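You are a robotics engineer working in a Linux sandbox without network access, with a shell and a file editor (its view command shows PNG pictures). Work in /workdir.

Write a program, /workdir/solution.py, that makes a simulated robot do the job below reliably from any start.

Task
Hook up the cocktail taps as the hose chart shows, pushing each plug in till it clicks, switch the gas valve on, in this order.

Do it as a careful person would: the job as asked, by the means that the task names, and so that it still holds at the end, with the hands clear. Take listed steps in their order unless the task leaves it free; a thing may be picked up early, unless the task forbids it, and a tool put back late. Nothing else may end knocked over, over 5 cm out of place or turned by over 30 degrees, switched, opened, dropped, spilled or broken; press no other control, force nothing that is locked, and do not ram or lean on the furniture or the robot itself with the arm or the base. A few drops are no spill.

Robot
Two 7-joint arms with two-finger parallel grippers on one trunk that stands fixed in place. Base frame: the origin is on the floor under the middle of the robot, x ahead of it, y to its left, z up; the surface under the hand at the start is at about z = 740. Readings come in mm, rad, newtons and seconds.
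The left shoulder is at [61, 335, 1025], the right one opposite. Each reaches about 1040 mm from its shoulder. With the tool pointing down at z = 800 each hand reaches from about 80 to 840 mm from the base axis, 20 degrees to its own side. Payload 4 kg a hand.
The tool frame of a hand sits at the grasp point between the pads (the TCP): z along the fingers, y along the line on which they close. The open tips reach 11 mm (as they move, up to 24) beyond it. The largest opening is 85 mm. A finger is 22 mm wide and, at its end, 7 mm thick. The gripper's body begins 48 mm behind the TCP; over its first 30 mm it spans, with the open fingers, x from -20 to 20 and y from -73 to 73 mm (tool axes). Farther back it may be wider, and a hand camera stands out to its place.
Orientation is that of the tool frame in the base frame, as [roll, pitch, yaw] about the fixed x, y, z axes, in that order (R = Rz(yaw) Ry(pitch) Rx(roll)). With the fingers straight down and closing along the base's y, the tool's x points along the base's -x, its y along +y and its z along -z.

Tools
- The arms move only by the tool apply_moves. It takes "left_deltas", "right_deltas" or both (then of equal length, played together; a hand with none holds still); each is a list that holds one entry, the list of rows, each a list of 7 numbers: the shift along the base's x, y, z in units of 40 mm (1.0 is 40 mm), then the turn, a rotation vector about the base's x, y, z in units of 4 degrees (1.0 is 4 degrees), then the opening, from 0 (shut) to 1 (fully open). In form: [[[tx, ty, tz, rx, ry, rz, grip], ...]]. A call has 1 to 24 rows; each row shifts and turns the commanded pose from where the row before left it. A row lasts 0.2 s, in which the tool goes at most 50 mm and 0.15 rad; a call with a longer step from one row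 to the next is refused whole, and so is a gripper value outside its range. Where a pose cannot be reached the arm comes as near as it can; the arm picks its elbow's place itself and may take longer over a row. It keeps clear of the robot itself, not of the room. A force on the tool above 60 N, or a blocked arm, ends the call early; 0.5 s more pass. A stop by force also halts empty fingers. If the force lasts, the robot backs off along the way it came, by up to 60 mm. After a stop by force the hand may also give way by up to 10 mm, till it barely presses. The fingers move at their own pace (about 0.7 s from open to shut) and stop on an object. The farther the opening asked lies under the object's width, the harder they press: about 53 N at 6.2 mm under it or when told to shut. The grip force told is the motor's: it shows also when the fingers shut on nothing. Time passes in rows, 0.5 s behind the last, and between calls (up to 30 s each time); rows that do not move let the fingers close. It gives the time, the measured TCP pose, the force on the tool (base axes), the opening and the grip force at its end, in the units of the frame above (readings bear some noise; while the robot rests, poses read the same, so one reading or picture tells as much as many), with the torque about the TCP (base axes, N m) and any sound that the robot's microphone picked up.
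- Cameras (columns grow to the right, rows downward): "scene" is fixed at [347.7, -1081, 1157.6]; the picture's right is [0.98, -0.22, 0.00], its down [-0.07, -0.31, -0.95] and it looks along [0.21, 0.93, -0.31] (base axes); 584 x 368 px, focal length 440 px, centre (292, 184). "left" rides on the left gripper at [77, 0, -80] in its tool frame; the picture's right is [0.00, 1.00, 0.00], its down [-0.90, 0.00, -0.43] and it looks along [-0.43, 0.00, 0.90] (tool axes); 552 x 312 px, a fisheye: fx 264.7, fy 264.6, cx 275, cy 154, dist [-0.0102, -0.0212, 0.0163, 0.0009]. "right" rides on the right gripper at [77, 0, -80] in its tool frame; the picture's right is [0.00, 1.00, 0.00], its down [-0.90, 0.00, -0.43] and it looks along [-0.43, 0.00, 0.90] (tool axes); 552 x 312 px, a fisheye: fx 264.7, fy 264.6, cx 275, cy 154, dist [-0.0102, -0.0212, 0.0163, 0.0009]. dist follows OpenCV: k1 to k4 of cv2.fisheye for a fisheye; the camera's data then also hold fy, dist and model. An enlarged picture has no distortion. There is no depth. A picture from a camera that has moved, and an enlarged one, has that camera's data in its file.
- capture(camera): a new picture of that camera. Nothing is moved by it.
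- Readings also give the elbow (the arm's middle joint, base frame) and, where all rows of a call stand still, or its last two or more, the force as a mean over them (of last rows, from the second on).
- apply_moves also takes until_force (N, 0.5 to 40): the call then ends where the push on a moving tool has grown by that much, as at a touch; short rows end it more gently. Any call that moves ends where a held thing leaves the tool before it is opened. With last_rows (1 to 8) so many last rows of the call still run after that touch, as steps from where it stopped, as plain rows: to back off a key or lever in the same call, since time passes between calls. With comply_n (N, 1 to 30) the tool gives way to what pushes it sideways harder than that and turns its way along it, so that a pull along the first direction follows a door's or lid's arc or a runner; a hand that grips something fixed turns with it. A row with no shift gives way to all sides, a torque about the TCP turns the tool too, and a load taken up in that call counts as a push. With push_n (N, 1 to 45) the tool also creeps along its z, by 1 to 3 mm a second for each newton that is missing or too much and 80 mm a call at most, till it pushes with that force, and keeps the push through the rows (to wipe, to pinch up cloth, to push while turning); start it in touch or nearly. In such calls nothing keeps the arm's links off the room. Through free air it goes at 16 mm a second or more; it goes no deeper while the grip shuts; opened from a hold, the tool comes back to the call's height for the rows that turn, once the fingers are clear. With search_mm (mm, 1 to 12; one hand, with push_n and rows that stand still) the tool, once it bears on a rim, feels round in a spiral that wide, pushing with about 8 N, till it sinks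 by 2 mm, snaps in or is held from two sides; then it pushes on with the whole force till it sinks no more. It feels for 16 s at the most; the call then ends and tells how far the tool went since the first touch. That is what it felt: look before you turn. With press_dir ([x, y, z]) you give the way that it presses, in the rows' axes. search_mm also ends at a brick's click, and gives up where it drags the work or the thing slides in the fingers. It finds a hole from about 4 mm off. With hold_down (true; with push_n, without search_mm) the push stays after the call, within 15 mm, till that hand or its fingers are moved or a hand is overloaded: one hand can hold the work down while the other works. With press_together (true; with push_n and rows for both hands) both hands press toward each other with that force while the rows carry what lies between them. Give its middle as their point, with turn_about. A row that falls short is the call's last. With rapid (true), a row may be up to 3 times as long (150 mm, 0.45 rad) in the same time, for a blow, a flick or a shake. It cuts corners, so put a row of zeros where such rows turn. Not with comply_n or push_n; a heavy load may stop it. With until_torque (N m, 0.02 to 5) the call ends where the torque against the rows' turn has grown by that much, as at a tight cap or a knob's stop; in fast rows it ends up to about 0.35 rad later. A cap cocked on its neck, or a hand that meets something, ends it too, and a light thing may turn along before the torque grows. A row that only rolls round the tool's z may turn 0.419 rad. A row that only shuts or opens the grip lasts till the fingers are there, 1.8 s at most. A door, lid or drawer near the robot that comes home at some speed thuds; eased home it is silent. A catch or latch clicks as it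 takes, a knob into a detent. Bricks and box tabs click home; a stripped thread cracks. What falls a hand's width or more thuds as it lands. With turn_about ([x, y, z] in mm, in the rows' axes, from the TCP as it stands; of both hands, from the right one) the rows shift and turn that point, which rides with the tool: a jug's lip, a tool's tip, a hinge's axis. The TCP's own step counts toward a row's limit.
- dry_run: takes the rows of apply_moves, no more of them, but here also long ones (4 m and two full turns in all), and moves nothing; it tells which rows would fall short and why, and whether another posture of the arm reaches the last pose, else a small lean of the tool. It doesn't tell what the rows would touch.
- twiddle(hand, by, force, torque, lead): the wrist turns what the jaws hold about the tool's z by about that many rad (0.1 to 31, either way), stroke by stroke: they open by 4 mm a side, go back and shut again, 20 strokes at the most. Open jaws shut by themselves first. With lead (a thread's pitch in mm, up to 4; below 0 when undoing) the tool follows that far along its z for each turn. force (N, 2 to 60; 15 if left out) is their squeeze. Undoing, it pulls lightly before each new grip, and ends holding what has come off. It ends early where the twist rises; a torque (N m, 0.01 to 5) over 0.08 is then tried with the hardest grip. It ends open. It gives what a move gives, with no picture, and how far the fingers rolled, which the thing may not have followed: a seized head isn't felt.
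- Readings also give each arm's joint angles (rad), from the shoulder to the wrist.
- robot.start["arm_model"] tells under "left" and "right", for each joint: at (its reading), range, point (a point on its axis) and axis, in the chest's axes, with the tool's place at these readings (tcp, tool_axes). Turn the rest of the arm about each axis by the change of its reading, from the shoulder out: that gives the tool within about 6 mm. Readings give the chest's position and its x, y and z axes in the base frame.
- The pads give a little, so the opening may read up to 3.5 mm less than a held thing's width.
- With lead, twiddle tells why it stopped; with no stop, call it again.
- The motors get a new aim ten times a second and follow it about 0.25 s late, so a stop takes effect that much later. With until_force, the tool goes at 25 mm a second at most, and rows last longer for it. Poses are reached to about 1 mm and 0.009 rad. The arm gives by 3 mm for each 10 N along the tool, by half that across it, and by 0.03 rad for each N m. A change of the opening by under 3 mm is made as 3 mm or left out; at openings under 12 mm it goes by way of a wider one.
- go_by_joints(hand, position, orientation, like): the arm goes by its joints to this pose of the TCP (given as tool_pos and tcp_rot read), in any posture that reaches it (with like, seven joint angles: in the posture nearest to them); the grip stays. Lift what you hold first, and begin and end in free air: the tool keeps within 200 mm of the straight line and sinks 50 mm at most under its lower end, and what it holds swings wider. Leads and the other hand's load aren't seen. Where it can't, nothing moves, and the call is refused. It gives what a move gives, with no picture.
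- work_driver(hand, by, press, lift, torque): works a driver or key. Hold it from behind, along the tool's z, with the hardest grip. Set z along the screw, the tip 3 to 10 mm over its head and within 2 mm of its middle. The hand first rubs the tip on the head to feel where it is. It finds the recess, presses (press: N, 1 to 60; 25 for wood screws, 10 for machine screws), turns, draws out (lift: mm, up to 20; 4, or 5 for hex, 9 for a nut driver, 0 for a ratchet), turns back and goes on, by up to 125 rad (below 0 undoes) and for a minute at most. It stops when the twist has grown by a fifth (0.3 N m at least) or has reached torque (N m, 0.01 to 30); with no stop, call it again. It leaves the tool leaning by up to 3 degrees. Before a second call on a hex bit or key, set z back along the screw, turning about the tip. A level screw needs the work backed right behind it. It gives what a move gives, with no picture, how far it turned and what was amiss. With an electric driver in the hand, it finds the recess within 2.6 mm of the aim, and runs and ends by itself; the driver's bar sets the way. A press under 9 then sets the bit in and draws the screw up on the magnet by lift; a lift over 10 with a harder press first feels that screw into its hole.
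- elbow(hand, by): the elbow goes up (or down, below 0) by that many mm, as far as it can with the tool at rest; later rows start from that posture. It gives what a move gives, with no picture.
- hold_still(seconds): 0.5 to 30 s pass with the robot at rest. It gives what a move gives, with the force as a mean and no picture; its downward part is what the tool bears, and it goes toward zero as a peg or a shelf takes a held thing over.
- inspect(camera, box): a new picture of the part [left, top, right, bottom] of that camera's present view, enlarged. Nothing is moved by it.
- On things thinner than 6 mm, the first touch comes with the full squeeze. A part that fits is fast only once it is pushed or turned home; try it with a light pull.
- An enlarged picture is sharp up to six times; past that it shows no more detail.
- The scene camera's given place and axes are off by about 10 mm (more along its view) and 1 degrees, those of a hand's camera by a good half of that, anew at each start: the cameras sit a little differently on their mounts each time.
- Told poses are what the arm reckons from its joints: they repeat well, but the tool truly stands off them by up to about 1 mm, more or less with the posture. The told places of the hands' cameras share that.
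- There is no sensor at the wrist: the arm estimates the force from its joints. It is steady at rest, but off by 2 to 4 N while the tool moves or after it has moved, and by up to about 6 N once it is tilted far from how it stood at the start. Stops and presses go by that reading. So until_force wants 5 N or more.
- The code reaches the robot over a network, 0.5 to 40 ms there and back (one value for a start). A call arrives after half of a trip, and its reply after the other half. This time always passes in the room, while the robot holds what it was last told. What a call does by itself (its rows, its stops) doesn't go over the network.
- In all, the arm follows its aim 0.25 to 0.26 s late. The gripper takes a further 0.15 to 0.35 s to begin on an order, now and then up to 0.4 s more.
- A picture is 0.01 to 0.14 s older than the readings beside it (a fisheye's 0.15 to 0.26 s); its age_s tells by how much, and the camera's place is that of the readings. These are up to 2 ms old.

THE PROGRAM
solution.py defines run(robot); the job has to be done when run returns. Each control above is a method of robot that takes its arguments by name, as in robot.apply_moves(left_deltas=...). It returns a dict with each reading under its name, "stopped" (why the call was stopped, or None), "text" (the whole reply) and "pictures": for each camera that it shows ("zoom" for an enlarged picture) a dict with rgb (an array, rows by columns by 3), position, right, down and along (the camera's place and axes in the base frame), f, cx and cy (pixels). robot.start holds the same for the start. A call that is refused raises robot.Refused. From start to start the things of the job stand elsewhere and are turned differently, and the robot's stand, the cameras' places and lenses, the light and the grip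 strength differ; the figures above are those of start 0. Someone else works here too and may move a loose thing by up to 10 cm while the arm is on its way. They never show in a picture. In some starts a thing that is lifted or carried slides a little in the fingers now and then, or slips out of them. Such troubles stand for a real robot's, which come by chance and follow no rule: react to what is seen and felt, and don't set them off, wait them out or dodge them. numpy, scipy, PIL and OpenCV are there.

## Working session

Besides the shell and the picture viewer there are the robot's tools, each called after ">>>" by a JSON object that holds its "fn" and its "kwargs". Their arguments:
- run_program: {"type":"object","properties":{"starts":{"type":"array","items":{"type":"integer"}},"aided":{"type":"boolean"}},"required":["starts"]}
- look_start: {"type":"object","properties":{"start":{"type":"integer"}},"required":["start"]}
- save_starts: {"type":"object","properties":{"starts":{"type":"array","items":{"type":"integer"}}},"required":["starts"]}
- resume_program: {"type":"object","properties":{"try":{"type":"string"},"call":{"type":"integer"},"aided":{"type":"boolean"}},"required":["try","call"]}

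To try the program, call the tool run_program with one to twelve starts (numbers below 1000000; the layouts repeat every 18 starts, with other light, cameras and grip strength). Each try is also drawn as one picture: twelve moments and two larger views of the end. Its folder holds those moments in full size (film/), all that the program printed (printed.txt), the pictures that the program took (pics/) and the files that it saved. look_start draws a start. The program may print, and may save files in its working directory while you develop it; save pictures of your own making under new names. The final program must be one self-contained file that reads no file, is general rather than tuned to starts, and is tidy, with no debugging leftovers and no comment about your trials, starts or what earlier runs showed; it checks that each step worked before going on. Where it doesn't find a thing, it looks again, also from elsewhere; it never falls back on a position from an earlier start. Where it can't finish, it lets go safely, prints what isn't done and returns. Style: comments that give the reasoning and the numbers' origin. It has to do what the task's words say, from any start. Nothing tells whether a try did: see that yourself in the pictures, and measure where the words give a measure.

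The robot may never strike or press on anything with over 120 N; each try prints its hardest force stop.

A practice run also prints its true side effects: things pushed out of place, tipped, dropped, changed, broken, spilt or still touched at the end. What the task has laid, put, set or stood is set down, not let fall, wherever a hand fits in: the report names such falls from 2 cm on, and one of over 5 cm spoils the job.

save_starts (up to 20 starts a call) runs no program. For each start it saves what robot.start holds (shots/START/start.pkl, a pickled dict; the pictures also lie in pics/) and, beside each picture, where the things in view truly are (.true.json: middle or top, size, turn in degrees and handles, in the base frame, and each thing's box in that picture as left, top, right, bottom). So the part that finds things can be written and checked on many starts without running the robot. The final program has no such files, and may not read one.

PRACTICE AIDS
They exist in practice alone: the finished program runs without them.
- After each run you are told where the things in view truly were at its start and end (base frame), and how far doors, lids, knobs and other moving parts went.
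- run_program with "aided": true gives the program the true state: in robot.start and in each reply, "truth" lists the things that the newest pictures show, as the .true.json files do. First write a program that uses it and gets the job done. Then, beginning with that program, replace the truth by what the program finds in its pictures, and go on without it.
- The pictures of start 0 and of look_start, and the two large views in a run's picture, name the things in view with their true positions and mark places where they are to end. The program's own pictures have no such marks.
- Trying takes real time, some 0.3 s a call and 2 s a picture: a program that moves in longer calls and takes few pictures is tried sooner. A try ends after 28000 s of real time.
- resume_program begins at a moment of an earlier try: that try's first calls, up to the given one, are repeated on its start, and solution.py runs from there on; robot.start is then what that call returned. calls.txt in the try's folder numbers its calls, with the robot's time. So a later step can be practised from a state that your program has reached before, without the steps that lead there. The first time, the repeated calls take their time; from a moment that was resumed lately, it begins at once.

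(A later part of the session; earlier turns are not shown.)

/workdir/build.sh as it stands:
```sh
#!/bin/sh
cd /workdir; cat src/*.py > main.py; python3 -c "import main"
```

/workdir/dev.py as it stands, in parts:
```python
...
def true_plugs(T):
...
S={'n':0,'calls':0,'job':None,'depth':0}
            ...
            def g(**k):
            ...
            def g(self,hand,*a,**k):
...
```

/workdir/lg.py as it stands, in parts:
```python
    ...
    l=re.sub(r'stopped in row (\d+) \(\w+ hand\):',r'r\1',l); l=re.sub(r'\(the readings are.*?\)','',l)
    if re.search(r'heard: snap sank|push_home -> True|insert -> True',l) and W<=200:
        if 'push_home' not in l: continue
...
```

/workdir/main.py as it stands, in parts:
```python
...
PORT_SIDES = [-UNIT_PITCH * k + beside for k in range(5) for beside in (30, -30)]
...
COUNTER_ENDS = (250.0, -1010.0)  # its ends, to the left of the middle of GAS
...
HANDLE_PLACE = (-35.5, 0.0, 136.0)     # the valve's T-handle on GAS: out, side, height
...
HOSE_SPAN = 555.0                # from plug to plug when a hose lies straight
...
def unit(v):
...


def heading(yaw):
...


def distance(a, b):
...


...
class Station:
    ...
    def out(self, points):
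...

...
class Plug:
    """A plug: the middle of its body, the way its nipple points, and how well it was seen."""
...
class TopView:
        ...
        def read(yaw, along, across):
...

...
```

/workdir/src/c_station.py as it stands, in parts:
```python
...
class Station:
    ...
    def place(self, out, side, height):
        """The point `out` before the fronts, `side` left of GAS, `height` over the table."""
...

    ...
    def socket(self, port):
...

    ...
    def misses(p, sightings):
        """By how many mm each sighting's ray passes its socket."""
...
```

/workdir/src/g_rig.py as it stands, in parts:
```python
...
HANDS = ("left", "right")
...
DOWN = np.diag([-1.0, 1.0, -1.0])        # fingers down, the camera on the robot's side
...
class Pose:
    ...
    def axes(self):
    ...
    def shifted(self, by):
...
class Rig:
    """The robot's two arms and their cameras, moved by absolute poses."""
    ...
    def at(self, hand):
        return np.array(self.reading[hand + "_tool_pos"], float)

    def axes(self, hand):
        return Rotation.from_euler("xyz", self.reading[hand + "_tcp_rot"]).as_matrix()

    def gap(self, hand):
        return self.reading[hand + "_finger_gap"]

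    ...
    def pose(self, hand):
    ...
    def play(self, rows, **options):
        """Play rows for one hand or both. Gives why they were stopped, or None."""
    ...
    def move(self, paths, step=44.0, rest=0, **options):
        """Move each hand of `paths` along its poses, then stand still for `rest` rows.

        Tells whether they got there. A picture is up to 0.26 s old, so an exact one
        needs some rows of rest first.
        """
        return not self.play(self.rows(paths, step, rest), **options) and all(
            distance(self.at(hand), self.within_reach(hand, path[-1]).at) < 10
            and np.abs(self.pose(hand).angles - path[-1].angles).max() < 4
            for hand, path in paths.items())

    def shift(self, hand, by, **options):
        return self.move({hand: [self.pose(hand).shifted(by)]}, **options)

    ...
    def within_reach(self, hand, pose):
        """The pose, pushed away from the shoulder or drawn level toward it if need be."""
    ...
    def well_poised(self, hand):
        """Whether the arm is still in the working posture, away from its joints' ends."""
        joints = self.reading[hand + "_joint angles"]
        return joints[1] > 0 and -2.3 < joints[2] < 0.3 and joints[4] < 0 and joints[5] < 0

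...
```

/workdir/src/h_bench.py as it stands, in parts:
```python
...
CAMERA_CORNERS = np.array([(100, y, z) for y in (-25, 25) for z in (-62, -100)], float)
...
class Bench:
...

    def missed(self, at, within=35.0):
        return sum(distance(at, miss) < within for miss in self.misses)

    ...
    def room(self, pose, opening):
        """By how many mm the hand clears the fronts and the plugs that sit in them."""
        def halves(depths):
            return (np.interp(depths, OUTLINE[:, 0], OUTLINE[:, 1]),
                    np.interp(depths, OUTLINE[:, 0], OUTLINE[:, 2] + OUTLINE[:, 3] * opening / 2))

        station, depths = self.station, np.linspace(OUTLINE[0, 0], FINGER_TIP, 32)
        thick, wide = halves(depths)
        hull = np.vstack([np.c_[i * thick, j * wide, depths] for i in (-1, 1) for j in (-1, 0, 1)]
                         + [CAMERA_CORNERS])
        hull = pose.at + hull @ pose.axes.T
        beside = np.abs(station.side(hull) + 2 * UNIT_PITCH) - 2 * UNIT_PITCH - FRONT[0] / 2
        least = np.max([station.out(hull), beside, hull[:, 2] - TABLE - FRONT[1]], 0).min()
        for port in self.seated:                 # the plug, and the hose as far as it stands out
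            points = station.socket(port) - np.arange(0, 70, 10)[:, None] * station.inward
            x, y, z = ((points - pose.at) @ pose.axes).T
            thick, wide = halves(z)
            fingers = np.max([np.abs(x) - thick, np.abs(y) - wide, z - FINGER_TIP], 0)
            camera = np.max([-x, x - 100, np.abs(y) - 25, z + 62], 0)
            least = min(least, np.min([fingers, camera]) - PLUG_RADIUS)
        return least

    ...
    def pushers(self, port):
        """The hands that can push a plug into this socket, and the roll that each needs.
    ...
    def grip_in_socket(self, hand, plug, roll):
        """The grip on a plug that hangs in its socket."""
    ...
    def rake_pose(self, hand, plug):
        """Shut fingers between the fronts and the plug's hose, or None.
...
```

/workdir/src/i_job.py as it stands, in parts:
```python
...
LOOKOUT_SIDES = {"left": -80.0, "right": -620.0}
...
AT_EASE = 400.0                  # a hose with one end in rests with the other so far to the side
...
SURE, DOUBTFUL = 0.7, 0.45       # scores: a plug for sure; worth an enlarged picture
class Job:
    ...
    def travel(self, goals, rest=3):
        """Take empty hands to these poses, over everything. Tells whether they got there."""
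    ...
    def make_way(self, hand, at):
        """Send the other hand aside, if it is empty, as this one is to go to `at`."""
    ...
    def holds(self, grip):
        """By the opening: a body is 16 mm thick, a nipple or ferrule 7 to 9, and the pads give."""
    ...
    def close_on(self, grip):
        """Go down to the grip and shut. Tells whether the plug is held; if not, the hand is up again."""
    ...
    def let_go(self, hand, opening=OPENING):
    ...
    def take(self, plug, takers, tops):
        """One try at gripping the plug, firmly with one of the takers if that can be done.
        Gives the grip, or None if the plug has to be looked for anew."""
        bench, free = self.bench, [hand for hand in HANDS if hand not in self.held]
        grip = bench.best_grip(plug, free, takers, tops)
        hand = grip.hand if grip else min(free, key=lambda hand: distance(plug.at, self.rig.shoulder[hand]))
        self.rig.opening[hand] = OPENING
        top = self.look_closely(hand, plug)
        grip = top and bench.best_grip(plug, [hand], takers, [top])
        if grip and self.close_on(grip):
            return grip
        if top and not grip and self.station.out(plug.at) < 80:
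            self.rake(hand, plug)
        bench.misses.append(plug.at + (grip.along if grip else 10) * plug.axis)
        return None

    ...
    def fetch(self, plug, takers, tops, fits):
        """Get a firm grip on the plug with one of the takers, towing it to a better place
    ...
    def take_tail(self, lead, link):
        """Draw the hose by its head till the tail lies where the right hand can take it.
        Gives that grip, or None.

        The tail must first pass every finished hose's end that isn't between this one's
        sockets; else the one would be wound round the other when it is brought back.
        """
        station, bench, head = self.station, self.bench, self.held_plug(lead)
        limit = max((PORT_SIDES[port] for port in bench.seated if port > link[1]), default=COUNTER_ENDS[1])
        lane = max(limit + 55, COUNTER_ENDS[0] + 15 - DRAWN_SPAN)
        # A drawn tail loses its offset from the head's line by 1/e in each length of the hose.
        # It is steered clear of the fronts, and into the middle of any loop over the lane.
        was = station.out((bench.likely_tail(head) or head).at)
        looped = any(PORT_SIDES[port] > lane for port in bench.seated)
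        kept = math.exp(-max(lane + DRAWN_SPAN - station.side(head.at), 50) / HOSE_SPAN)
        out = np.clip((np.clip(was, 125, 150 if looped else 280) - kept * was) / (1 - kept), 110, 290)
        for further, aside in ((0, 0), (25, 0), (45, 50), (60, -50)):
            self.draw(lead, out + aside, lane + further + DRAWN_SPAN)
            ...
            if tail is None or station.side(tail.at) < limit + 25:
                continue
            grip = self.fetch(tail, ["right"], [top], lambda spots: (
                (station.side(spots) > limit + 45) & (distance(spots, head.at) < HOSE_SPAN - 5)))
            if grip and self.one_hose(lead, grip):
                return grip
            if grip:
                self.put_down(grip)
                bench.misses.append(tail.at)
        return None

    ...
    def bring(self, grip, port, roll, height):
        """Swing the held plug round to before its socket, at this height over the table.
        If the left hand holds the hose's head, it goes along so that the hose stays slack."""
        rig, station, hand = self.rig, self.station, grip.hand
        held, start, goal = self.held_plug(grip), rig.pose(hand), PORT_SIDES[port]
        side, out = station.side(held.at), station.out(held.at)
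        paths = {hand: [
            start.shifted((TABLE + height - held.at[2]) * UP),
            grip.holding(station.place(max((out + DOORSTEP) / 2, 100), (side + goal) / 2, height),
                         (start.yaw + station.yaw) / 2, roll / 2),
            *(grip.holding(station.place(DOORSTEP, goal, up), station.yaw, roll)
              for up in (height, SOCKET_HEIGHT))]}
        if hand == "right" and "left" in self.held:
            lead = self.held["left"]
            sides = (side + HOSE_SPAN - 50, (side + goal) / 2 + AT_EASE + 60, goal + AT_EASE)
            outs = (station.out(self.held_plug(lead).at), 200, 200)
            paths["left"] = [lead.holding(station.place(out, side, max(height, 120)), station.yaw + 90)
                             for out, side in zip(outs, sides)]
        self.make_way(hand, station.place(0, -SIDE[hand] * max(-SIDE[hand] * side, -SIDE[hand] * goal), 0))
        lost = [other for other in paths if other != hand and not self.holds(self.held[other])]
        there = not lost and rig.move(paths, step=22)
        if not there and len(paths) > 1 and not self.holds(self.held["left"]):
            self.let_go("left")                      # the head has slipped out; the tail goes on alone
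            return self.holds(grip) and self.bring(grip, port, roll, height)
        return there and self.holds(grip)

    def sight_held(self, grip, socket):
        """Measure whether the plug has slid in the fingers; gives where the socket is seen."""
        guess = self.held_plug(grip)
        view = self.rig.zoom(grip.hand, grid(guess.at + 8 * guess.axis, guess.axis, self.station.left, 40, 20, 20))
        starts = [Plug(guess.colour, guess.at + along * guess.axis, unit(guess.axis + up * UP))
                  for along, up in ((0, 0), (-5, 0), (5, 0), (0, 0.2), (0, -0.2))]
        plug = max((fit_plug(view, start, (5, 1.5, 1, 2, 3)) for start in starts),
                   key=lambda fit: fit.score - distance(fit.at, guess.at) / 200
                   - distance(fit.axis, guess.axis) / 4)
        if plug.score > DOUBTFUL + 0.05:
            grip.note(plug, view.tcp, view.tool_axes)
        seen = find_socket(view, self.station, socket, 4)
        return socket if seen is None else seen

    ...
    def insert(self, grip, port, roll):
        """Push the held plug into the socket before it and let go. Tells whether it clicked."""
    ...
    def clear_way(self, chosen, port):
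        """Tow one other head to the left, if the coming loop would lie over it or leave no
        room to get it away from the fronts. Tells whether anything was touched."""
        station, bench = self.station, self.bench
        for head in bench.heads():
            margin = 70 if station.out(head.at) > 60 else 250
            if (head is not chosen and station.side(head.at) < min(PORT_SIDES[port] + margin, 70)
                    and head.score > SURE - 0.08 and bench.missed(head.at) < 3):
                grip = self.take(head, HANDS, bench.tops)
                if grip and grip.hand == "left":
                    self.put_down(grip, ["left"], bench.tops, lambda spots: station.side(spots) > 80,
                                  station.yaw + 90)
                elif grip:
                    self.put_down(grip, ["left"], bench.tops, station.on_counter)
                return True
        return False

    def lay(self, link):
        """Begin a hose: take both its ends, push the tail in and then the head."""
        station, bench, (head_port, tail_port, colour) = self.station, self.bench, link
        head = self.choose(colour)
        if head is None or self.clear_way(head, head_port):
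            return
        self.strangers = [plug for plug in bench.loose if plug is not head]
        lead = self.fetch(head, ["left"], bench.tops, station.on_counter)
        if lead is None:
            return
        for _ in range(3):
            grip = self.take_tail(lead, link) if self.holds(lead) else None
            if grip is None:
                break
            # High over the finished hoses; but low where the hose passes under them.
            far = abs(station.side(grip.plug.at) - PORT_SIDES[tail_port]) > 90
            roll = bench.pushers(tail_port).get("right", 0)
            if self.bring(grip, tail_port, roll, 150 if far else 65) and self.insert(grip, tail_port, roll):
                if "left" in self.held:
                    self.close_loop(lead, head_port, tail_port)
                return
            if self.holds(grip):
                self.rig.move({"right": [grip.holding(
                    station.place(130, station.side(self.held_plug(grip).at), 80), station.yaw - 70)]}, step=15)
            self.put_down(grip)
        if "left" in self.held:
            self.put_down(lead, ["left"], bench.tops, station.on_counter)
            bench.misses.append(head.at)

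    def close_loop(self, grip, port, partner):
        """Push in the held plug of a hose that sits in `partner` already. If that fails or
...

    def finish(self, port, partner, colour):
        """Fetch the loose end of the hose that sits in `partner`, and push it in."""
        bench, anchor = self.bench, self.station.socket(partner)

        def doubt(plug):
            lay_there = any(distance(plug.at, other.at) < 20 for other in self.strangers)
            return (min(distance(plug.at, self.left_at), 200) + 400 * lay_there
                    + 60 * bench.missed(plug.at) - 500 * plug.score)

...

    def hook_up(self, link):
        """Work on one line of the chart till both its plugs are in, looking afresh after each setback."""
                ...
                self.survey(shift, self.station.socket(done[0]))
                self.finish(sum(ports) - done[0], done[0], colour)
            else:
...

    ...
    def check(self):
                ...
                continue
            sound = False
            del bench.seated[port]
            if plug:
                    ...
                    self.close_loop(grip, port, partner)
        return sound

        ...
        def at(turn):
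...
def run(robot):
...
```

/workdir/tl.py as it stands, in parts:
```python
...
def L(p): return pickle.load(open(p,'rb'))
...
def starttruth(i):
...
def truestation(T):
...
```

```bash
cd /workdir; cat > ed.py <<'E'
def sub(path,a,b):
    path='/workdir/src/'+path if '/' not in path else path
    s=open(path).read(); assert s.count(a)==1,(path,a[:60],s.count(a)); open(path,'w').write(s.replace(a,b))
def between(path,a,b,new):
    path='/workdir/src/'+path; s=open(path).read(); i=s.index(a); j=s.index(b,i); open(path,'w').write(s[:i]+new+s[j:])
E
python3 - <<'E'
from ed import *
sub('i_job.py','''        limit = max((PORT_SIDES[port] for port in bench.seated if port > link[1]), default=COUNTER_ENDS[1])
''','''        limit = max((PORT_SIDES[port] for port in bench.seated if not link[0] < port < link[1]),
                    default=COUNTER_ENDS[1])
''')
between('g_rig.py','        return not self.play(self.rows(paths','    def shift(','''        stopped = self.play(self.rows(paths, step, rest), **options)
        return not stopped and all(self.arrived(hand, path[-1]) for hand, path in paths.items())

    def arrived(self, hand, pose):
        return (distance(self.at(hand), self.within_reach(hand, pose).at) < 10
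                and np.abs(self.pose(hand).angles - pose.angles).max() < 4)

''')
between('i_job.py','        lost = [other for other','    def sight_held','''        rig.move(paths, step=22)
        if len(paths) > 1 and not self.holds(self.held["left"]):
            self.let_go("left")                      # the head has slipped out; the tail goes on alone
            return self.holds(grip) and self.bring(grip, port, roll, height)
        return rig.arrived(hand, paths[hand][-1]) and self.holds(grip)

''')
between('i_job.py','            sound = False\n','        return sound','''            sound, colour = False, bench.seated.pop(port)
            if plug:
                hand, roll = min(bench.pushers(port).items(), key=lambda item: abs(item[1]))
                grip = bench.grip_in_socket(hand, plug, roll)
                self.make_way(hand, plug.at)
                self.travel({hand: grip.pose.shifted(-120 * grip.pose.axes[:, 2])})
                if not self.close_on(grip):
                    bench.seated[port] = colour      # it is looked at again in the next round
                elif not self.insert(grip, port, roll):
                    self.close_loop(grip, port, next(i + j - port for i, j, _ in self.links if port in (i, j)))
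''')
sub('h_bench.py','''    def missed(self''','''    def miss(self, plug, along=10.0):
        self.misses.append(plug.at + along * plug.axis)

    def missed(self''')
sub('i_job.py','bench.misses.append(plug.at + (grip.along if grip else 10) * plug.axis)','bench.miss(plug, grip.along if grip else 10)')
sub('i_job.py','bench.misses.append(tail.at)','bench.miss(tail)')
sub('i_job.py','bench.misses.append(head.at)','bench.miss(head)')
E
./build.sh
cat > mock.py <<'E'
"""Kinematic stand-in for the robot, to exercise the control flow offline."""
import sys, random, traceback, main, dev
from tl import *
class Refused(Exception): pass
class Mock:
    Refused=Refused
    def __init__(s,lay,p,seed):
        s.p=p; s.rnd=random.Random(seed); s.start=L(f'shots/{lay}/start.pkl'); T=starttruth(lay); s.st=truestation(T)
        P=true_plugs(T); s.plugs=[]
        for q in P:
            side=s.st.side(q['c']); yaw=q['yaw'] if q['yaw'] is not None else (90 if side>-340 else -90)
            s.plugs.append(Plug(q['colour'],q['c']-2.5*heading(yaw),heading(yaw),.8))
        s.mate={}; s.seat={}
        for c in('red','white'):
            H=[q for q in s.plugs if q.colour==c and q.axis[1]>0]; Tl=[q for q in s.plugs if q.colour==c and q.axis[1]<0]
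            for i,j in zip(*linear_sum_assignment([[abs(distance(a.at,b.at)-545) for b in Tl] for a in H])): s.mate[H[i]]=Tl[j]; s.mate[Tl[j]]=H[i]
        s.at={h:s.st.place(223,LOOKOUT_SIDES[h],370) for h in HANDS}; s.R={h:DOWN.copy() for h in HANDS}; s.gap={h:85. for h in HANDS}; s.hold={}; s.t=0; s.near=1e9
    def reply(s,stopped=None,text=''):
        r=dict(s.start); r.update(stopped=stopped,text=text,time_s=s.t)
        for h in HANDS: r.update({h+'_tool_pos':s.at[h].copy(),h+'_tcp_rot':Rotation.from_matrix(s.R[h]).as_euler('xyz'),h+'_finger_gap':s.gap[h],h+'_joint angles':[0,1,-1,1,-2,-1,0]})
        return r
    def drop(s,h):
        q=s.hold.pop(h)[0]
        if q not in s.seat: q.at=np.array([*q.at[:2],748.]); q.axis=heading(q.yaw)
    def apply_moves(s,until_force=None,**k):
        rows={h:k[h+'_deltas'][0] for h in HANDS if h+'_deltas' in k}; n={len(r) for r in rows.values()}; assert len(n)==1; n=n.pop(); assert 1<=n<=24; s.t+=.5; text=''
        for i in range(n):
            dt=.2
            for h,r in rows.items():
                d=np.array(r[i][:3])*40; w=np.radians(r[i][3:6])*4; g=r[i][6]*85
                assert np.linalg.norm(d)<=50 and np.linalg.norm(w)<=.15,(d,w)
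                if until_force: dt=max(dt,np.linalg.norm(d)/25)
                if h in s.hold and g>0: s.drop(h)
                if g==0 and s.gap[h]>17:
                    s.gap[h]=0.; tip=s.at[h]+17*s.R[h][:,2]
                    for q in s.plugs:
                        a=(tip-q.at)@q.axis
                        if abs(a)<36 and np.linalg.norm(np.cross(tip-q.at,q.axis))<7 and s.rnd.random()>s.p:
                            s.hold[h]=(q,(q.at-s.at[h])@s.R[h],q.axis@s.R[h]); s.gap[h]=15.5 if abs(a)<16 else 8.; s.seat.pop(q,None); break
                elif g>0: s.gap[h]=g
                s.at[h]=s.at[h]+d; s.R[h]=Rotation.from_rotvec(w).as_matrix()@s.R[h]
                assert s.at[h][2]>755,s.at[h]
                if h in s.hold:
                    q,m,a=s.hold[h]; q.at=s.at[h]+s.R[h]@m; q.axis=s.R[h]@a; o=s.mate[q]; D=distance(q.at,o.at)
                    if s.rnd.random()<s.p/60 and q not in s.seat: s.drop(h); s.gap[h]=0.; return s.reply('left the tool','stopped: held thing left the tool')
                    fixed=o in s.seat or any(x[0] is o for x in s.hold.values())
                    if D>(563 if fixed else 556):
                        if not fixed: o.at=q.at+unit(o.at-q.at)*556; o.at[2]=748; o.axis=heading(Plug('',0,unit(o.at-q.at)).yaw)
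                        elif until_force and d@(q.at-o.at)>0: return s.reply('touch')
                        elif D>580: print('OVERSTRETCH',D)
                    if s.st.out(q.at)<16.5 and d@s.st.inward>0:
                        port=[p for p in range(10) if distance(s.st.socket(p)-16*s.st.inward,q.at)<4]
                        if port and s.rnd.random()>s.p: s.seat[q]=port[0]; text='heard: snap'
                        s.at[h]=s.at[h]-d
                        return s.reply('touch',text)
            s.t+=dt; s.near=min(s.near,distance(s.at['left'],s.at['right']))
        return s.reply(None,text)
    def capture(s,**k): pass
    inspect=hold_still=elbow=dry_run=capture
    def go_by_joints(s,**k): return s.reply()
def go(lay,p,seed):
    global M
    M=Mock(lay,p,seed); dev.S['calls']=0
    r=M; main.run(r) if len(sys.argv)>3 else dev.run(r)
    ok=len(M.seat)==10 and all((min(M.seat[q],M.seat[M.mate[q]]),max(M.seat[q],M.seat[M.mate[q]]),q.colour) in LINKS for q in M.seat)
    print(lay,'ok' if ok else 'FAIL',round(M.t),'near',round(M.near))
LINKS=[(0,2,'red'),(1,4,'red'),(3,6,'white'),(5,9,'white'),(7,8,'white')]
class V0:
    def __init__(s,h): s.hand=h; s.tcp=M.at[h]; s.tool_axes=M.R[h]; s.picture={'rgb':np.zeros((2,2,3),np.uint8)}
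class T0(TopView):
    def __init__(s,view,mid,hl,hd,st): s.view,s.mid,s.hl,s.hd=view,mid,hl,hd
    def taken(s,pts): return np.zeros(pts.shape[:-1],bool)
    def plugs(s,c,most,behind): return [Plug(c,q.at.copy(),q.axis.copy(),M.rnd.choice([.8,.8,.65])) for q in M.plugs if q.colour==c and q.at[2]<760 and abs(q.at[1]-s.mid[1])<s.hl and abs(q.at[0]-s.mid[0])<s.hd and M.rnd.random()>M.p]
def fu(s): s.station=M.st; s.rig.reading=M.reply()
def rl(s): s.links=LINKS
Job.find_units=fu; Job.read_links=rl; Job.calibrate=lambda s:None; Rig.zoom=lambda s,h,p:V0(h); main.TopView=T0
main.fit_lying=lambda v,g:Plug(g.colour,g.at,g.axis,.72 if any(distance(q.at,g.at)<5 for q in M.plugs) else .3)
main.fit_plug=lambda v,g,s:Plug(g.colour,g.at,g.axis,.7); main.find_socket=lambda *a:None
main.seated_plug=lambda v,st,port,c:Plug(c,st.socket(port)-(16 if M.rnd.random()>M.p/4 else 21)*st.inward,st.inward,.6)
def fh(v,st): M.v=getattr(M,'v',-90)+90; return st.place(*HANDLE_PLACE),M.v
main.find_handle=fh
def rake(s,h,plug,f=Job.rake):
    f(s,h,plug)
    if s.bench.rake_pose(h,plug):
        for q in M.plugs:
            if distance(q.at,plug.at)<10: q.at=q.at-55*M.st.inward
Job.rake=rake
import os; os.makedirs('/tmp/mk',exist_ok=True)
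if not os.path.exists('/tmp/mk/shots'): os.symlink('/workdir/shots','/tmp/mk/shots')
os.chdir('/tmp/mk')
for lay in eval(sys.argv[1]): go(lay,float(sys.argv[2]),lay+(int(sys.argv[3]) if len(sys.argv)>3 else 0))
E
time ./py mock.py "range(18)" 0 0 2>&1 | grep -v "^All hoses" | tr '\n' ';'
```

```text
0 ok 424 near 415;1 ok 442 near 415;2 ok 502 near 324;3 ok 481 near 415;4 ok 489 near 413;5 ok 487 near 235;6 ok 424 near 418;7 ok 418 near 417;8 ok 416 near 418;9 ok 449 near 418;10 ok 465 near 415;11 ok 442 near 418;12 ok 453 near 415;13 ok 454 near 415;14 ok 496 near 226;15 ok 424 near 417;16 ok 445 near 418;17 ok 448 near 415;
real	0m23.287s
user	0m23.306s
sys	0m0.137s
```

```bash
cd /workdir; ./py mock.py "[14]" 0 >/dev/null; cut -c1-150 /tmp/mk/log.txt | grep -v "descend\|sight_held\|push_home\|heard\|look_at_port\|clear_way -> False\|one_hose\|span" | head -60; for s in 100 200; do ./py mock.py "range(18)" 0.12 $s 2>&1 | grep -v "^All hoses" | tr '\n' ';' | cut -c1-900; echo; done
```

```text
    0 c0 find_units -> Station(origin=array([570.5, 190. , 795. ]), yaw=0.0)
    0 c0 read_links -> [(0, 2, 'red'), (1, 4, 'red'), (3, 6, 'white'), (5, 9, 'white'), (7, 8, 'white')]
    0 c0 calibrate -> [570.5 190.  795. ] 0.00 [array([ 75.6,   0.7, -79.7]), array([ 76.2,   0.5, -78.8])]
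    0 c0 hook_up (5 9 white)
    1 c1  survey -> v8 <r 68,-553 y-78 s0.80> <r 143,-710 y-88 s0.80> <r 196,-17 y103 s0.72> <r 273,-189 y124 s0.72> <w 217,-102 y91 s0.80> <w 259,-0 
    1 c1  choose -> <w 259,-0 y88 s0.80>
    5 c2  look_closely -> v9 top <w 259,-0 y88 s0.80>
   11 c6  close_on -> [left a-2.0 o28.0 firm r0 c1] True gap 15.5
   26 c7  draw -> (274.4 265.0) <w 274,265 y90 s0.00> g15.5
   28 c8  watch_tail -> v11 <w 271,-284 y-90 s0.72>
   32 c9  look_closely -> v12 top <w 271,-284 y-90 s0.80>
   38 c13  close_on -> [right a-2.0 o28.0 firm r0 c1] True gap 15.5
   49 c18  bring -> right (9 0.0 150) True lF[0. 0. 0.] rF[0. 0. 0.]
   55 c23  insert -> 9 True
   62 c25  bring -> left (5 -3.0 99.0) True lF[0. 0. 0.] rF[0. 0. 0.]
   68 c30  insert -> 5 True
   68 c30 hook_up (7 8 white)
   71 c31  survey -> v20 <r 196,-17 y103 s0.80> <r 273,-189 y124 s0.80> <r 68,-553 y-78 s0.72> <r 143,-710 y-88 s0.72> <w 155,66 y101 s0.80> <w 217,-1
   71 c31  choose -> <w 217,-102 y91 s0.80>
   74 c32  look_closely -> v21 top <w 217,-102 y91 s0.80>
   80 c36  close_on -> [left a-2.0 o28.0 firm r0 c1] True gap 15.5
   99 c37  draw -> (209.5 265.0) <w 210,265 y90 s0.00> g15.5
  102 c38  watch_tail -> v22 <w 211,-284 y-90 s0.80>
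  106 c39  look_closely -> v23 top <w 211,-284 y-90 s0.80>
  111 c43  close_on -> [right a-2.0 o28.0 firm r0 c1] True gap 15.5
  122 c48  bring -> right (8 0.0 150) True lF[0. 0. 0.] rF[0. 0. 0.]
  128 c53  insert -> 8 True
  141 c58  put_down -> <w 170,-230 y80 s0.80>
  144 c59  survey -> v30 <r 273,-189 y124 s0.80> <r 68,-553 y-78 s0.80> <r 143,-710 y-88 s0.80> <r 196,-17 y103 s0.72> <w 155,66 y101 s0.80> <w 170,-2
  144 c59  finish 7 8 white
  150 c61   look_closely -> v31 top <w 170,-230 y80 s0.80>
  156 c65   close_on -> [right a-2.0 o28.0 firm r0 c1] True gap 15.5
  163 c67   bring -> right (7 0.0 191.0) True lF[0. 0. 0.] rF[0. 0. 0.]
  169 c72   insert -> 7 True
  169 c72 hook_up (3 6 white)
  172 c73  survey -> v36 <r 196,-17 y103 s0.80> <r 273,-189 y124 s0.80> <r 68,-553 y-78 s0.80> <r 143,-710 y-88 s0.80> <w 155,66 y101 s0.80> <w 52,-47
  172 c73  choose -> <w 155,66 y101 s0.80>
  178 c75  look_closely -> v37 top <r 273,-189 y124 s0.80>
  184 c79  close_on -> [right a-2.0 o28.0 firm r0 c1] True gap 15.5
  190 c83  put_down -> <r 260,-155 y124 s0.80>
  190 c83  clear_way -> True
  197 c85  survey -> v42 <r 260,-155 y124 s0.80> <r 68,-553 y-78 s0.80> <r 145,-698 y-78 s0.80> <r 196,-17 y103 s0.72> <w 155,66 y101 s0.80> <w 52,-47
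  197 c85  choose -> <w 155,66 y101 s0.80>
  204 c87  look_closely -> v43 top <r 260,-155 y124 s0.80>
  210 c91  close_on -> [right a-2.0 o28.0 firm r0 c1] True gap 15.5
  216 c95  put_down -> <r 280,-125 y124 s0.80>
  216 c95  clear_way -> True
  223 c97  survey -> v48 <r 196,-17 y103 s0.80> <r 280,-125 y124 s0.80> <r 68,-553 y-78 s0.80> <r 152,-666 y-77 s0.72> <w 155,66 y101 s0.80> <w 52,-47
  223 c97  choose -> <w 155,66 y101 s0.80>
  226 c98  look_closely -> v49 top <w 155,66 y101 s0.80>
  232 c102  close_on -> [left a-2.0 o28.0 firm r0 c1] True gap 15.5
  246 c103  draw -> (290.0 265.0) <w 281,268 y90 s0.00> g15.5
  249 c104  watch_tail -> v50 <w 113,-253 y-72 s0.80>
  252 c105  look_closely -> v51 top <w 113,-253 y-72 s0.80>
  258 c109  close_on -> [right a-2.0 o28.0 firm r0 c2] True gap 15.5
  267 c114  bring -> right (6 0.0 150) True lF[0. 0. 0.] rF[0. 0. 0.]
  273 c119  insert -> 6 True
  280 c121  bring -> left (3 0.0 123.0) True lF[0. 0. 0.] rF[0. 0. 0.]
  286 c126  insert -> 3 True
  286 c126 hook_up (1 4 red)
0 ok 563 near 415;1 ok 443 near 415;2 ok 601 near 324;3 ok 532 near 319;4 ok 471 near 414;5 ok 545 near 235;6 ok 425 near 418;Stopped: the plugs don't stay in;Not done: gas valve on;7 ok 621 near 414;8 ok 544 near 414;9 ok 552 near 414;Stopped: the hose from SOUR OUT to CHILLER IN can't be hooked up;Not done: plug into GAS A, plug into GAS B, plug into SOUR GAS, plug into SOUR OUT, plug into HIGHBALL GAS, plug into CHILLER IN, gas valve on;10 FAIL 974 near 415;11 ok 445 near 418;12 ok 479 near 415;13 ok 511 near 367;Stopped: the hose from GAS A to SOUR GAS can't be hooked up;Not done: plug into GAS A, gas valve on;14 FAIL 523 near 226;Stopped: the hose from GAS A to SOUR GAS can't be hooked up;Not done: plug into GAS A, plug into SOUR GAS, gas valve on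;15 FAIL 580 near 204;16 ok 505 near 418;17 ok 554 near 415;

0 ok 474 near 278;Stopped: the hose from SOUR OUT to CHILLER IN can't be hooked up;Not done: plug into GAS A, plug into GAS B, plug into SOUR GAS, plug into SOUR OUT, plug into HIGHBALL GAS, plug into CHILLER IN, gas valve on;1 FAIL 742 near 415;Stopped: the hose from SOUR OUT to CHILLER IN can't be hooked up;Not done: plug into GAS A, plug into GAS B, plug into SOUR GAS, plug into SOUR OUT, plug into HIGHBALL GAS, plug into CHILLER IN, gas valve on;2 FAIL 945 near 319;Stopped: the hose from SOUR OUT to CHILLER IN can't be hooked up;Not done: plug into GAS A, plug into GAS B, plug into SOUR GAS, plug into SOUR OUT, plug into HIGHBALL GAS, plug into CHILLER IN, gas valve on;3 FAIL 1521 near 389;4 ok 543 near 414;5 ok 622 near 235;6 ok 482 near 418;7 ok 457 near 404;8 ok 479 near 414;9 ok 451 near 418;10 ok 517 near 415;11 ok 513 near 414;Stopped: the hose from SOUR OUT to CHILLER IN can't
```

```bash
cd /workdir; python3 - <<'E'
from ed import *
sub('h_bench.py','''        hull = np.vstack([np.c_[i * thick, j * wide, depths] for i in (-1, 1) for j in (-1, 0, 1)]
                         + [CAMERA_CORNERS])
''','''        # Across the hand: the flat linkage, and farther back the round body.
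        corners = ((np.minimum(thick, 20), wide), (thick, 0 * wide), (0.8 * thick, np.minimum(0.6 * thick, wide)))
        hull = np.vstack([np.c_[i * x, j * y, depths] for x, y in corners for i in (-1, 1) for j in (-1, 1)]
                         + [CAMERA_CORNERS])
''')
sub('i_job.py','grip = self.take(head, HANDS, bench.tops)','grip = self.take(head, ["left"], bench.tops)')
sub('/workdir/mock.py',"s.t+=dt; s.near=min(s.near,distance(s.at['left'],s.at['right']))","s.t+=dt; D=distance(s.at['left'],s.at['right']); s.near=min(s.near,D)\n            if D<330 and dev.LOG and not dev.LOG.closed and i==n-1: dev.log('NEAR',round(D),*map(dev.fmt,s.at.values()))")
sub('/workdir/mock.py',"main.run(r) if len(sys.argv)>3 else","main.run(r) if len(eval(sys.argv[1]))>1 else")
E
./build.sh; for l in 5 2; do ./py mock.py "[$l]" 0 ; grep -B3 -A1 NEAR /tmp/mk/log.txt | cut -c1-150|head -12; done;  ./py mock.py "[1]" 0.12 200;  cut -c1-170 /tmp/mk/log.txt | grep -v "descend\|sight_held\|push_home\|heard\|look_at_port\|clear_way -> False\|one_hose\|span" | sed -n '/hook_up (3/,$p' | head -40
```

```text
All hoses are in and the gas is on.
seated [0, 1, 2, 3, 4, 5, 6, 7, 8, 9] real 1
5 ok 449 near 418
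All hoses are in and the gas is on.
seated [0, 1, 2, 3, 4, 5, 6, 7, 8, 9] real 1
2 ok 477 near 415
Stopped: the hose from GAS A to SOUR GAS can't be hooked up
Not done: plug into GAS A, plug into SOUR GAS, gas valve on
seated [1, 3, 4, 5, 6, 7, 8, 9] real 4
1 FAIL 1220 near 416
  153 c70 hook_up (3 6 white)
  156 c71  survey -> v31 <r 80,-87 y93 s0.80> <r 186,-45 y90 s0.80> <r 46,-636 y-87 s0.80> <r 177,-595 y-86 s0.80> <w 156,-668 y-95 s0.80> <w 162,-120 y90 s0.72>
  156 c71  choose -> <w 162,-120 y90 s0.72>
  160 c72  look_closely -> v32 top <w 162,-120 y90 s0.80>
  166 c76  close_on -> [left a-2.0 o28.0 firm r0 c2] True gap 15.5
  186 c78  draw -> (156.3 265.0) <w 156,265 y90 s0.00> g15.5
  189 c79  watch_tail -> v33 <w 157,-284 y-90 s0.80>
  192 c80  look_closely -> v34 top <w 157,-284 y-90 s0.72>
  198 c84  close_on -> [right a-2.0 o28.0 firm r0 c2] True gap 15.5
  207 c89  bring -> right (6 0.0 150) True lF[0. 0. 0.] rF[0. 0. 0.]
  207 c90  ! stopped: held thing left the tool right F[0.0, 0.0, 0.0] g0.0
  208 c90  insert -> 6 False
  210 c92  put_down -> <w 54,-480 y0 s0.72>
  226 c93  draw -> (200.0 265.0) <w 200,265 y90 s0.00> g15.5
  229 c94  watch_tail -> v35 <w 100,-275 y-79 s0.80>
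  232 c95  look_closely -> v36 top <w 100,-275 y-79 s0.72>
  238 c99  close_on -> [right a-2.0 o28.0 firm r0 c2] True gap 15.5
  248 c104  bring -> right (6 0.0 150) True lF[0. 0. 0.] rF[0. 0. 0.]
  254 c110  insert -> 6 True
  256 c112  ! stopped: held thing left the tool left F[0.0, 0.0, 0.0] g0.0
  258 c112  bring -> left (3 0.0 123.0) False lF[0. 0. 0.] rF[0. 0. 0.]
  260 c114  put_down -> <w 160,-114 y64 s0.80>
  263 c115  survey -> v42 <r 186,-45 y90 s0.80> <r 46,-636 y-87 s0.80> <r 80,-87 y93 s0.72>
  263 c115  finish 3 6 white
  264 c116  survey -> v47 <r 80,-87 y93 s0.80> <r 186,-45 y90 s0.80> <r 46,-636 y-87 s0.80> <r 177,-595 y-86 s0.80> <w 160,-114 y64 s0.72>
  264 c116  finish 3 6 white
  267 c117   look_closely -> v48 top <w 160,-114 y64 s0.72>
  273 c121   close_on -> [left a-2.0 o28.0 firm r0 c2] True gap 15.5
  278 c123   bring -> left (3 0.0 123.0) True lF[0. 0. 0.] rF[0. 0. 0.]
  285 c128   insert -> 3 True
  285 c128 hook_up (1 4 red)
  287 c129  survey -> v54 <r 186,-45 y90 s0.80> <r 46,-636 y-87 s0.80> <r 177,-595 y-86 s0.72>
  287 c129  choose -> <r 186,-45 y90 s0.80>
  291 c130  look_closely -> v55 top <r 186,-45 y90 s0.72>
  297 c134  close_on -> [left a-2.0 o28.0 firm r0 c1] True gap 15.5
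  313 c135  draw -> (114.3 265.0) <r 114,265 y90 s0.00> g15.5
  316 c136  watch_tail -> v57 <r 163,-282 y-95 s0.72>
  320 c137  look_closely -> v58 top <r 163,-282 y-95 s0.80>
  326 c141  close_on -> [right a-2.0 o28.0 firm r0 c2] True gap 15.5
  333 c145  bring -> right (4 0.0 65) True lF[0. 0. 0.] rF[0. 0. 0.]
```

```bash
cd /workdir; cut -c1-170 /tmp/mk/log.txt | grep -v "descend\|sight_held\|push_home\|heard\|look_at_port\|clear_way -> False" | sed -n '/hook_up (0/,$p' | head -24
```

```text
  369 c166 hook_up (0 2 red)
  372 c167  survey -> v71 <r 50,-574 y-89 s0.80> <r 101,4 y26 s0.72>
  372 c167  choose -> <r 101,4 y26 s0.72>
  374 c168  look_closely -> v72 top <r 101,4 y26 s0.72>
  380 c172  close_on -> [left a-2.0 o28.0 firm r0 c5] True gap 15.5
  399 c178  draw -> (147.7 403.0) <r 136,204 y74 s0.00> g15.5
  401 c179  watch_tail -> v73 None
  409 c185  draw -> (147.7 428.0) <r 141,197 y80 s0.00> g15.5
  410 c186  watch_tail -> v74 None
  417 c192  draw -> (197.7 448.0) <r 163,194 y84 s0.00> g15.5
  418 c193  watch_tail -> v75 None
  426 c199  draw -> (97.7 463.0) <r 135,209 y87 s0.00> g15.5
  428 c200  watch_tail -> v76 None
  436 c204  put_down -> <r 100,190 y87 s0.72>
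  441 c205  survey -> v80 <r 100,190 y87 s0.80> <r 50,-574 y-89 s0.80>
  441 c205  choose -> <r 100,190 y87 s0.80>
  445 c206  look_closely -> v81 top <r 100,190 y87 s0.72>
  450 c210  close_on -> [left a-2.0 o28.0 firm r0 c2] True gap 15.5
  462 c216  draw -> (178.4 403.0) <r 143,215 y89 s0.00> g15.5
  465 c217  watch_tail -> v82 None
  472 c223  draw -> (178.4 428.0) <r 159,212 y89 s0.00> g15.5
  473 c224  watch_tail -> v83 None
  480 c230  draw -> (228.4 448.0) <r 187,202 y90 s0.00> g15.5
  482 c231  watch_tail -> v84 None
```

```bash
cd /workdir; python3 - <<'E'
from ed import *
between('i_job.py','    def finish(self','    def hook_up','''    def finish(self, port, partner, colour, patient):
        """Fetch the loose end of the hose that sits in `partner`, and push it in.

        That end lies near where it left the fingers, and not where another hose's plug
        lay before. While `patient`, it rather looks again than take any other.
        """
        bench, anchor = self.bench, self.station.socket(partner)

        def doubt(plug):
            lay_there = any(distance(plug.at, other.at) < 20 for other in self.strangers)
            return (min(distance(plug.at, self.left_at), 300) + 400 * lay_there
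                    + 60 * bench.missed(plug.at) + 1000 * max(SURE - plug.score, 0))

        plug = min((plug for plug in bench.loose if plug.colour == colour
                    and distance(plug.at, anchor) < HOSE_SPAN + 20), key=doubt, default=None)
        if plug and (doubt(plug) < 200 or not patient):
            grip = self.fetch(plug, bench.pushers(port), bench.tops,
                              lambda spots: distance(spots, anchor) < AT_EASE + 70)
            if grip:
                self.close_loop(grip, port, partner)

''')
sub('i_job.py','self.finish(sum(ports) - done[0], done[0], colour)','self.finish(sum(ports) - done[0], done[0], colour, patient=attempt % 4 != 3)')
E
./build.sh; ./py mock.py "range(18)" 0.06 300 2>&1 | grep -v "^All hoses" | tr '\n' ';' | cut -c1-900
cat > solution.py <<'E'
import sys; sys.path.insert(0,'/workdir')
import dev
def run(robot): dev.run(robot)
E
```

```text
0 ok 398 near 418;1 ok 435 near 418;2 ok 517 near 319;3 ok 524 near 418;4 ok 504 near 414;5 ok 476 near 418;6 ok 458 near 418;7 ok 422 near 417;Stopped: the hose from SOUR OUT to CHILLER IN can't be hooked up;Not done: plug into GAS A, plug into GAS B, plug into SOUR GAS, plug into SOUR OUT, plug into HIGHBALL GAS, plug into CHILLER IN, gas valve on;8 FAIL 225 near 276;9 ok 511 near 418;10 ok 547 near 418;11 ok 514 near 418;12 ok 427 near 418;13 ok 496 near 414;14 ok 502 near 404;15 ok 456 near 413;16 ok 462 near 418;17 ok 439 near 414;
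```

>>> {"fn": "run_program", "kwargs": {"starts": [0,14,16,2], "aided": true}}

```text
start 0: the program ran to its end; ended at 722 s after 343 calls; force stops 0; side effects: none; picture: runs/012_start0/film.png
truly, at the start (base frame, mm): red hose middle [481.0, -24.0, 744.0]; red plug middle [451.0, 252.0, 748.0], turned 5.0 degrees; red plug middle [510.0, -300.0, 748.0], turned 6.0 degrees; red hose middle [425.0, -66.0, 744.0]; red plug middle [390.0, 209.0, 748.0], turned 5.0 degrees; red plug middle [497.0, -333.0, 748.0], turned -159.0 degrees; white hose middle [531.0, -102.0, 744.0]; white plug middle [476.0, 170.0, 748.0], turned 11.0 degrees; white plug middle [585.0, -374.0, 748.0], turned 3.0 degrees; white hose middle [434.0, -263.0, 745.0]; white plug middle [447.0, 13.0, 748.0], turned -11.0 degrees; white plug middle [455.0, -539.0, 748.0], turned -171.0 degrees; white hose middle [361.0, -153.0, 744.0]; white plug middle [358.0, 125.0, 748.0], turned 0.0 degrees; white plug middle [364.0, -430.0, 748.0], turned -16.0 degrees; gas valve middle [656.0, 190.0, 876.0], turned to 0.0 degrees (shut 0.0, open 90.0)
truly, at the end (base frame, mm): red hose middle [468.0, 141.0, 766.0]; red plug middle [607.0, 220.0, 795.0], turned -80.0 degrees; red plug middle [607.0, 50.0, 795.0], turned 89.0 degrees; red hose middle [478.0, 20.0, 769.0]; red plug middle [607.0, 160.0, 795.0], turned -88.0 degrees; red plug middle [607.0, -120.0, 795.0], turned 120.0 degrees; white hose middle [478.0, -150.0, 767.0]; white plug middle [607.0, -10.0, 795.0], turned -2.0 degrees; white plug middle [607.0, -290.0, 795.0], turned 92.0 degrees; white hose middle [465.0, -402.0, 770.0]; white plug middle [607.0, -350.0, 795.0], turned -91.0 degrees; white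 plug middle [608.0, -460.0, 795.0], turned -93.0 degrees; white hose middle [490.0, -352.0, 767.0]; white plug middle [608.0, -180.0, 795.0], turned -89.0 degrees; white plug middle [608.0, -520.0, 795.0], turned 98.0 degrees; gas valve middle [656.0, 190.0, 876.0], turned to 90.0 degrees (shut 0.0, open 90.0)
truly, parts that move: gas valve turns from 0 (shut) to 90 (open) degrees: 0 at the start, 0 to 90 on the way, 90 at the end
All hoses are in and the gas is on.
seated [0, 1, 2, 3, 4, 5, 6, 7, 8, 9] real 2113

start 14: the program ran to its end; ended at 544 s after 318 calls; force stops 1, the hardest at 60 N; side effects: none; picture: runs/012_start14/film.png
truly, at the start (base frame, mm): red hose middle [439.0, -95.0, 744.0]; red plug middle [374.0, 175.0, 748.0], turned 13.0 degrees; red plug middle [503.0, -365.0, 748.0], turned 12.0 degrees; red hose middle [397.0, -249.0, 746.0]; red plug middle [296.0, 3.0, 754.0], turned 34.0 degrees; red plug middle [428.0, -522.0, 748.0], turned -178.0 degrees; white hose middle [467.0, -15.0, 744.0]; white plug middle [415.0, 258.0, 748.0], turned 11.0 degrees; white plug middle [519.0, -287.0, 748.0], turned -8.0 degrees; white hose middle [358.0, -188.0, 744.0]; white plug middle [353.0, 90.0, 748.0], turned 1.0 degrees; white plug middle [361.0, -465.0, 748.0], turned -169.0 degrees; white hose middle [304.0, -85.0, 744.0]; white plug middle [312.0, 192.0, 748.0], turned -2.0 degrees; white plug middle [296.0, -363.0, 748.0], turned -19.0 degrees; gas valve middle [606.0, 190.0, 876.0], turned to 0.0 degrees (shut 0.0, open 90.0)
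truly, at the end (base frame, mm): red hose middle [429.0, 23.0, 766.0]; red plug middle [557.0, 161.0, 795.0], turned -96.0 degrees; red plug middle [557.0, -120.0, 795.0], turned 133.0 degrees; red hose middle [502.0, -557.0, 783.0]; red plug middle [563.0, -605.0, 750.0], turned 170.0 degrees; red plug middle [348.0, -725.0, 748.0], turned -47.0 degrees; white hose middle [428.0, -149.0, 768.0]; white plug middle [557.0, -10.0, 795.0], turned -87.0 degrees; white plug middle [557.0, -290.0, 795.0], turned -94.0 degrees; white hose middle [414.0, -404.0, 771.0]; white plug middle [557.0, -350.0, 795.0], turned -89.0 degrees; white plug middle [558.0, -460.0, 795.0], turned -91.0 degrees; white hose middle [440.0, -351.0, 767.0]; white plug middle [557.0, -180.0, 795.0], turned -82.0 degrees; white plug middle [558.0, -520.0, 795.0], turned -97.0 degrees; gas valve middle [606.0, 190.0, 876.0], turned to 0.0 degrees (shut 0.0, open 90.0)
truly, parts that move: gas valve turns from 0 (shut) to 90 (open) degrees: 0 at the start, 0 to 0 on the way, 0 at the end
Stopped: the hose from GAS A to SOUR GAS can't be hooked up
Not done: plug into GAS A, plug into SOUR GAS, gas valve on
seated [1, 3, 4, 5, 6, 7, 8, 9] real 1653

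start 16: the program ran to its end; ended at 774 s after 461 calls; force stops 0; side effects: none; picture: runs/012_start16/film.png
truly, at the start (base frame, mm): red hose middle [497.0, -84.0, 746.0]; red plug middle [555.0, 183.0, 748.0], turned -29.0 degrees; red plug middle [499.0, -360.0, 748.0], turned -174.0 degrees; red hose middle [447.0, -84.0, 746.0]; red plug middle [421.0, 191.0, 747.0], turned 9.0 degrees; red plug middle [443.0, -362.0, 749.0], turned -172.0 degrees; white hose middle [516.0, 103.0, 744.0]; white plug middle [488.0, 377.0, 748.0], turned -1.0 degrees; white plug middle [543.0, -172.0, 748.0], turned 0.0 degrees; white hose middle [345.0, -160.0, 744.0]; white plug middle [328.0, 117.0, 748.0], turned 3.0 degrees; white plug middle [361.0, -437.0, 748.0], turned -10.0 degrees; white hose middle [376.0, 25.0, 744.0]; white plug middle [360.0, 302.0, 748.0], turned 4.0 degrees; white plug middle [389.0, -252.0, 748.0], turned -176.0 degrees; gas valve middle [606.0, 290.0, 876.0], turned to 0.0 degrees (shut 0.0, open 90.0)
truly, at the end (base frame, mm): red hose middle [307.0, -88.0, 708.0]; red plug middle [190.0, -29.0, 519.0], turned -131.0 degrees; red plug middle [515.0, -223.0, 747.0], turned 45.0 degrees; red hose middle [429.0, 118.0, 770.0]; red plug middle [557.0, 260.0, 795.0], turned -91.0 degrees; red plug middle [557.0, -20.0, 795.0], turned -89.0 degrees; white hose middle [427.0, -49.0, 769.0]; white plug middle [556.0, 90.0, 795.0], turned -87.0 degrees; white plug middle [557.0, -190.0, 795.0], turned -107.0 degrees; white hose middle [440.0, -251.0, 767.0]; white plug middle [557.0, -80.0, 795.0], turned -57.0 degrees; white plug middle [558.0, -419.0, 795.0], turned 108.0 degrees; white hose middle [415.0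, -302.0, 769.0]; white plug middle [558.0, -250.0, 795.0], turned -89.0 degrees; white plug middle [557.0, -360.0, 795.0], turned 101.0 degrees; gas valve middle [606.0, 290.0, 876.0], turned to 0.0 degrees (shut 0.0, open 90.0)
truly, parts that move: gas valve turns from 0 (shut) to 90 (open) degrees: 0 at the start, 0 to 0 on the way, 0 at the end
Stopped: the hose from GAS A to SOUR GAS can't be hooked up
Not done: plug into GAS A, plug into SOUR GAS, gas valve on
seated [1, 3, 4, 5, 6, 7, 8, 9] real 2489

start 2: the program ran to its end; ended at 882 s after 449 calls; force stops 0; side effects: none; picture: runs/012_start2/film.png
truly, at the start (base frame, mm): red hose middle [677.0, -210.0, 744.0]; red plug middle [687.0, 67.0, 748.0], turned -3.0 degrees; red plug middle [667.0, -488.0, 748.0], turned -3.0 degrees; red hose middle [539.0, -112.0, 746.0]; red plug middle [527.0, 163.0, 748.0], turned -171.0 degrees; red plug middle [507.0, -385.0, 748.0], turned -22.0 degrees; white hose middle [617.0, -84.0, 744.0]; white plug middle [631.0, 193.0, 748.0], turned -3.0 degrees; white plug middle [603.0, -361.0, 748.0], turned -25.0 degrees; white hose middle [537.0, -297.0, 744.0]; white plug middle [475.0, -27.0, 748.0], turned -91.0 degrees; white plug middle [594.0, -568.0, 748.0], turned 8.0 degrees; white hose middle [485.0, -190.0, 744.0]; white plug middle [482.0, 87.0, 748.0], turned 6.0 degrees; white plug middle [469.0, -467.0, 748.0], turned 177.0 degrees; gas valve middle [756.0, 190.0, 876.0], turned to 0.0 degrees (shut 0.0, open 90.0)
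truly, at the end (base frame, mm): red hose middle [579.0, 23.0, 765.0]; red plug middle [707.0, 160.0, 795.0], turned -52.0 degrees; red plug middle [707.0, -120.0, 795.0], turned 96.0 degrees; red hose middle [568.0, 130.0, 773.0]; red plug middle [707.0, 220.0, 795.0], turned 87.0 degrees; red plug middle [707.0, 50.0, 795.0], turned 90.0 degrees; white hose middle [578.0, -150.0, 768.0]; white plug middle [707.0, -10.0, 795.0], turned -88.0 degrees; white plug middle [708.0, -290.0, 795.0], turned 103.0 degrees; white hose middle [565.0, -397.0, 768.0]; white plug middle [708.0, -349.0, 795.0], turned -88.0 degrees; white plug middle [707.0, -460.0, 795.0], turned -114.0 degrees; white hose middle [589.0, -353.0, 768.0]; white plug middle [706.0, -180.0, 795.0], turned -88.0 degrees; white plug middle [708.0, -520.0, 795.0], turned 95.0 degrees; gas valve middle [756.0, 190.0, 876.0], turned to 90.0 degrees (shut 0.0, open 90.0)
truly, parts that move: gas valve turns from 0 (shut) to 90 (open) degrees: 0 at the start, 0 to 90 on the way, 90 at the end
All hoses are in and the gas is on.
seated [0, 1, 2, 3, 4, 5, 6, 7, 8, 9] real 2587
```

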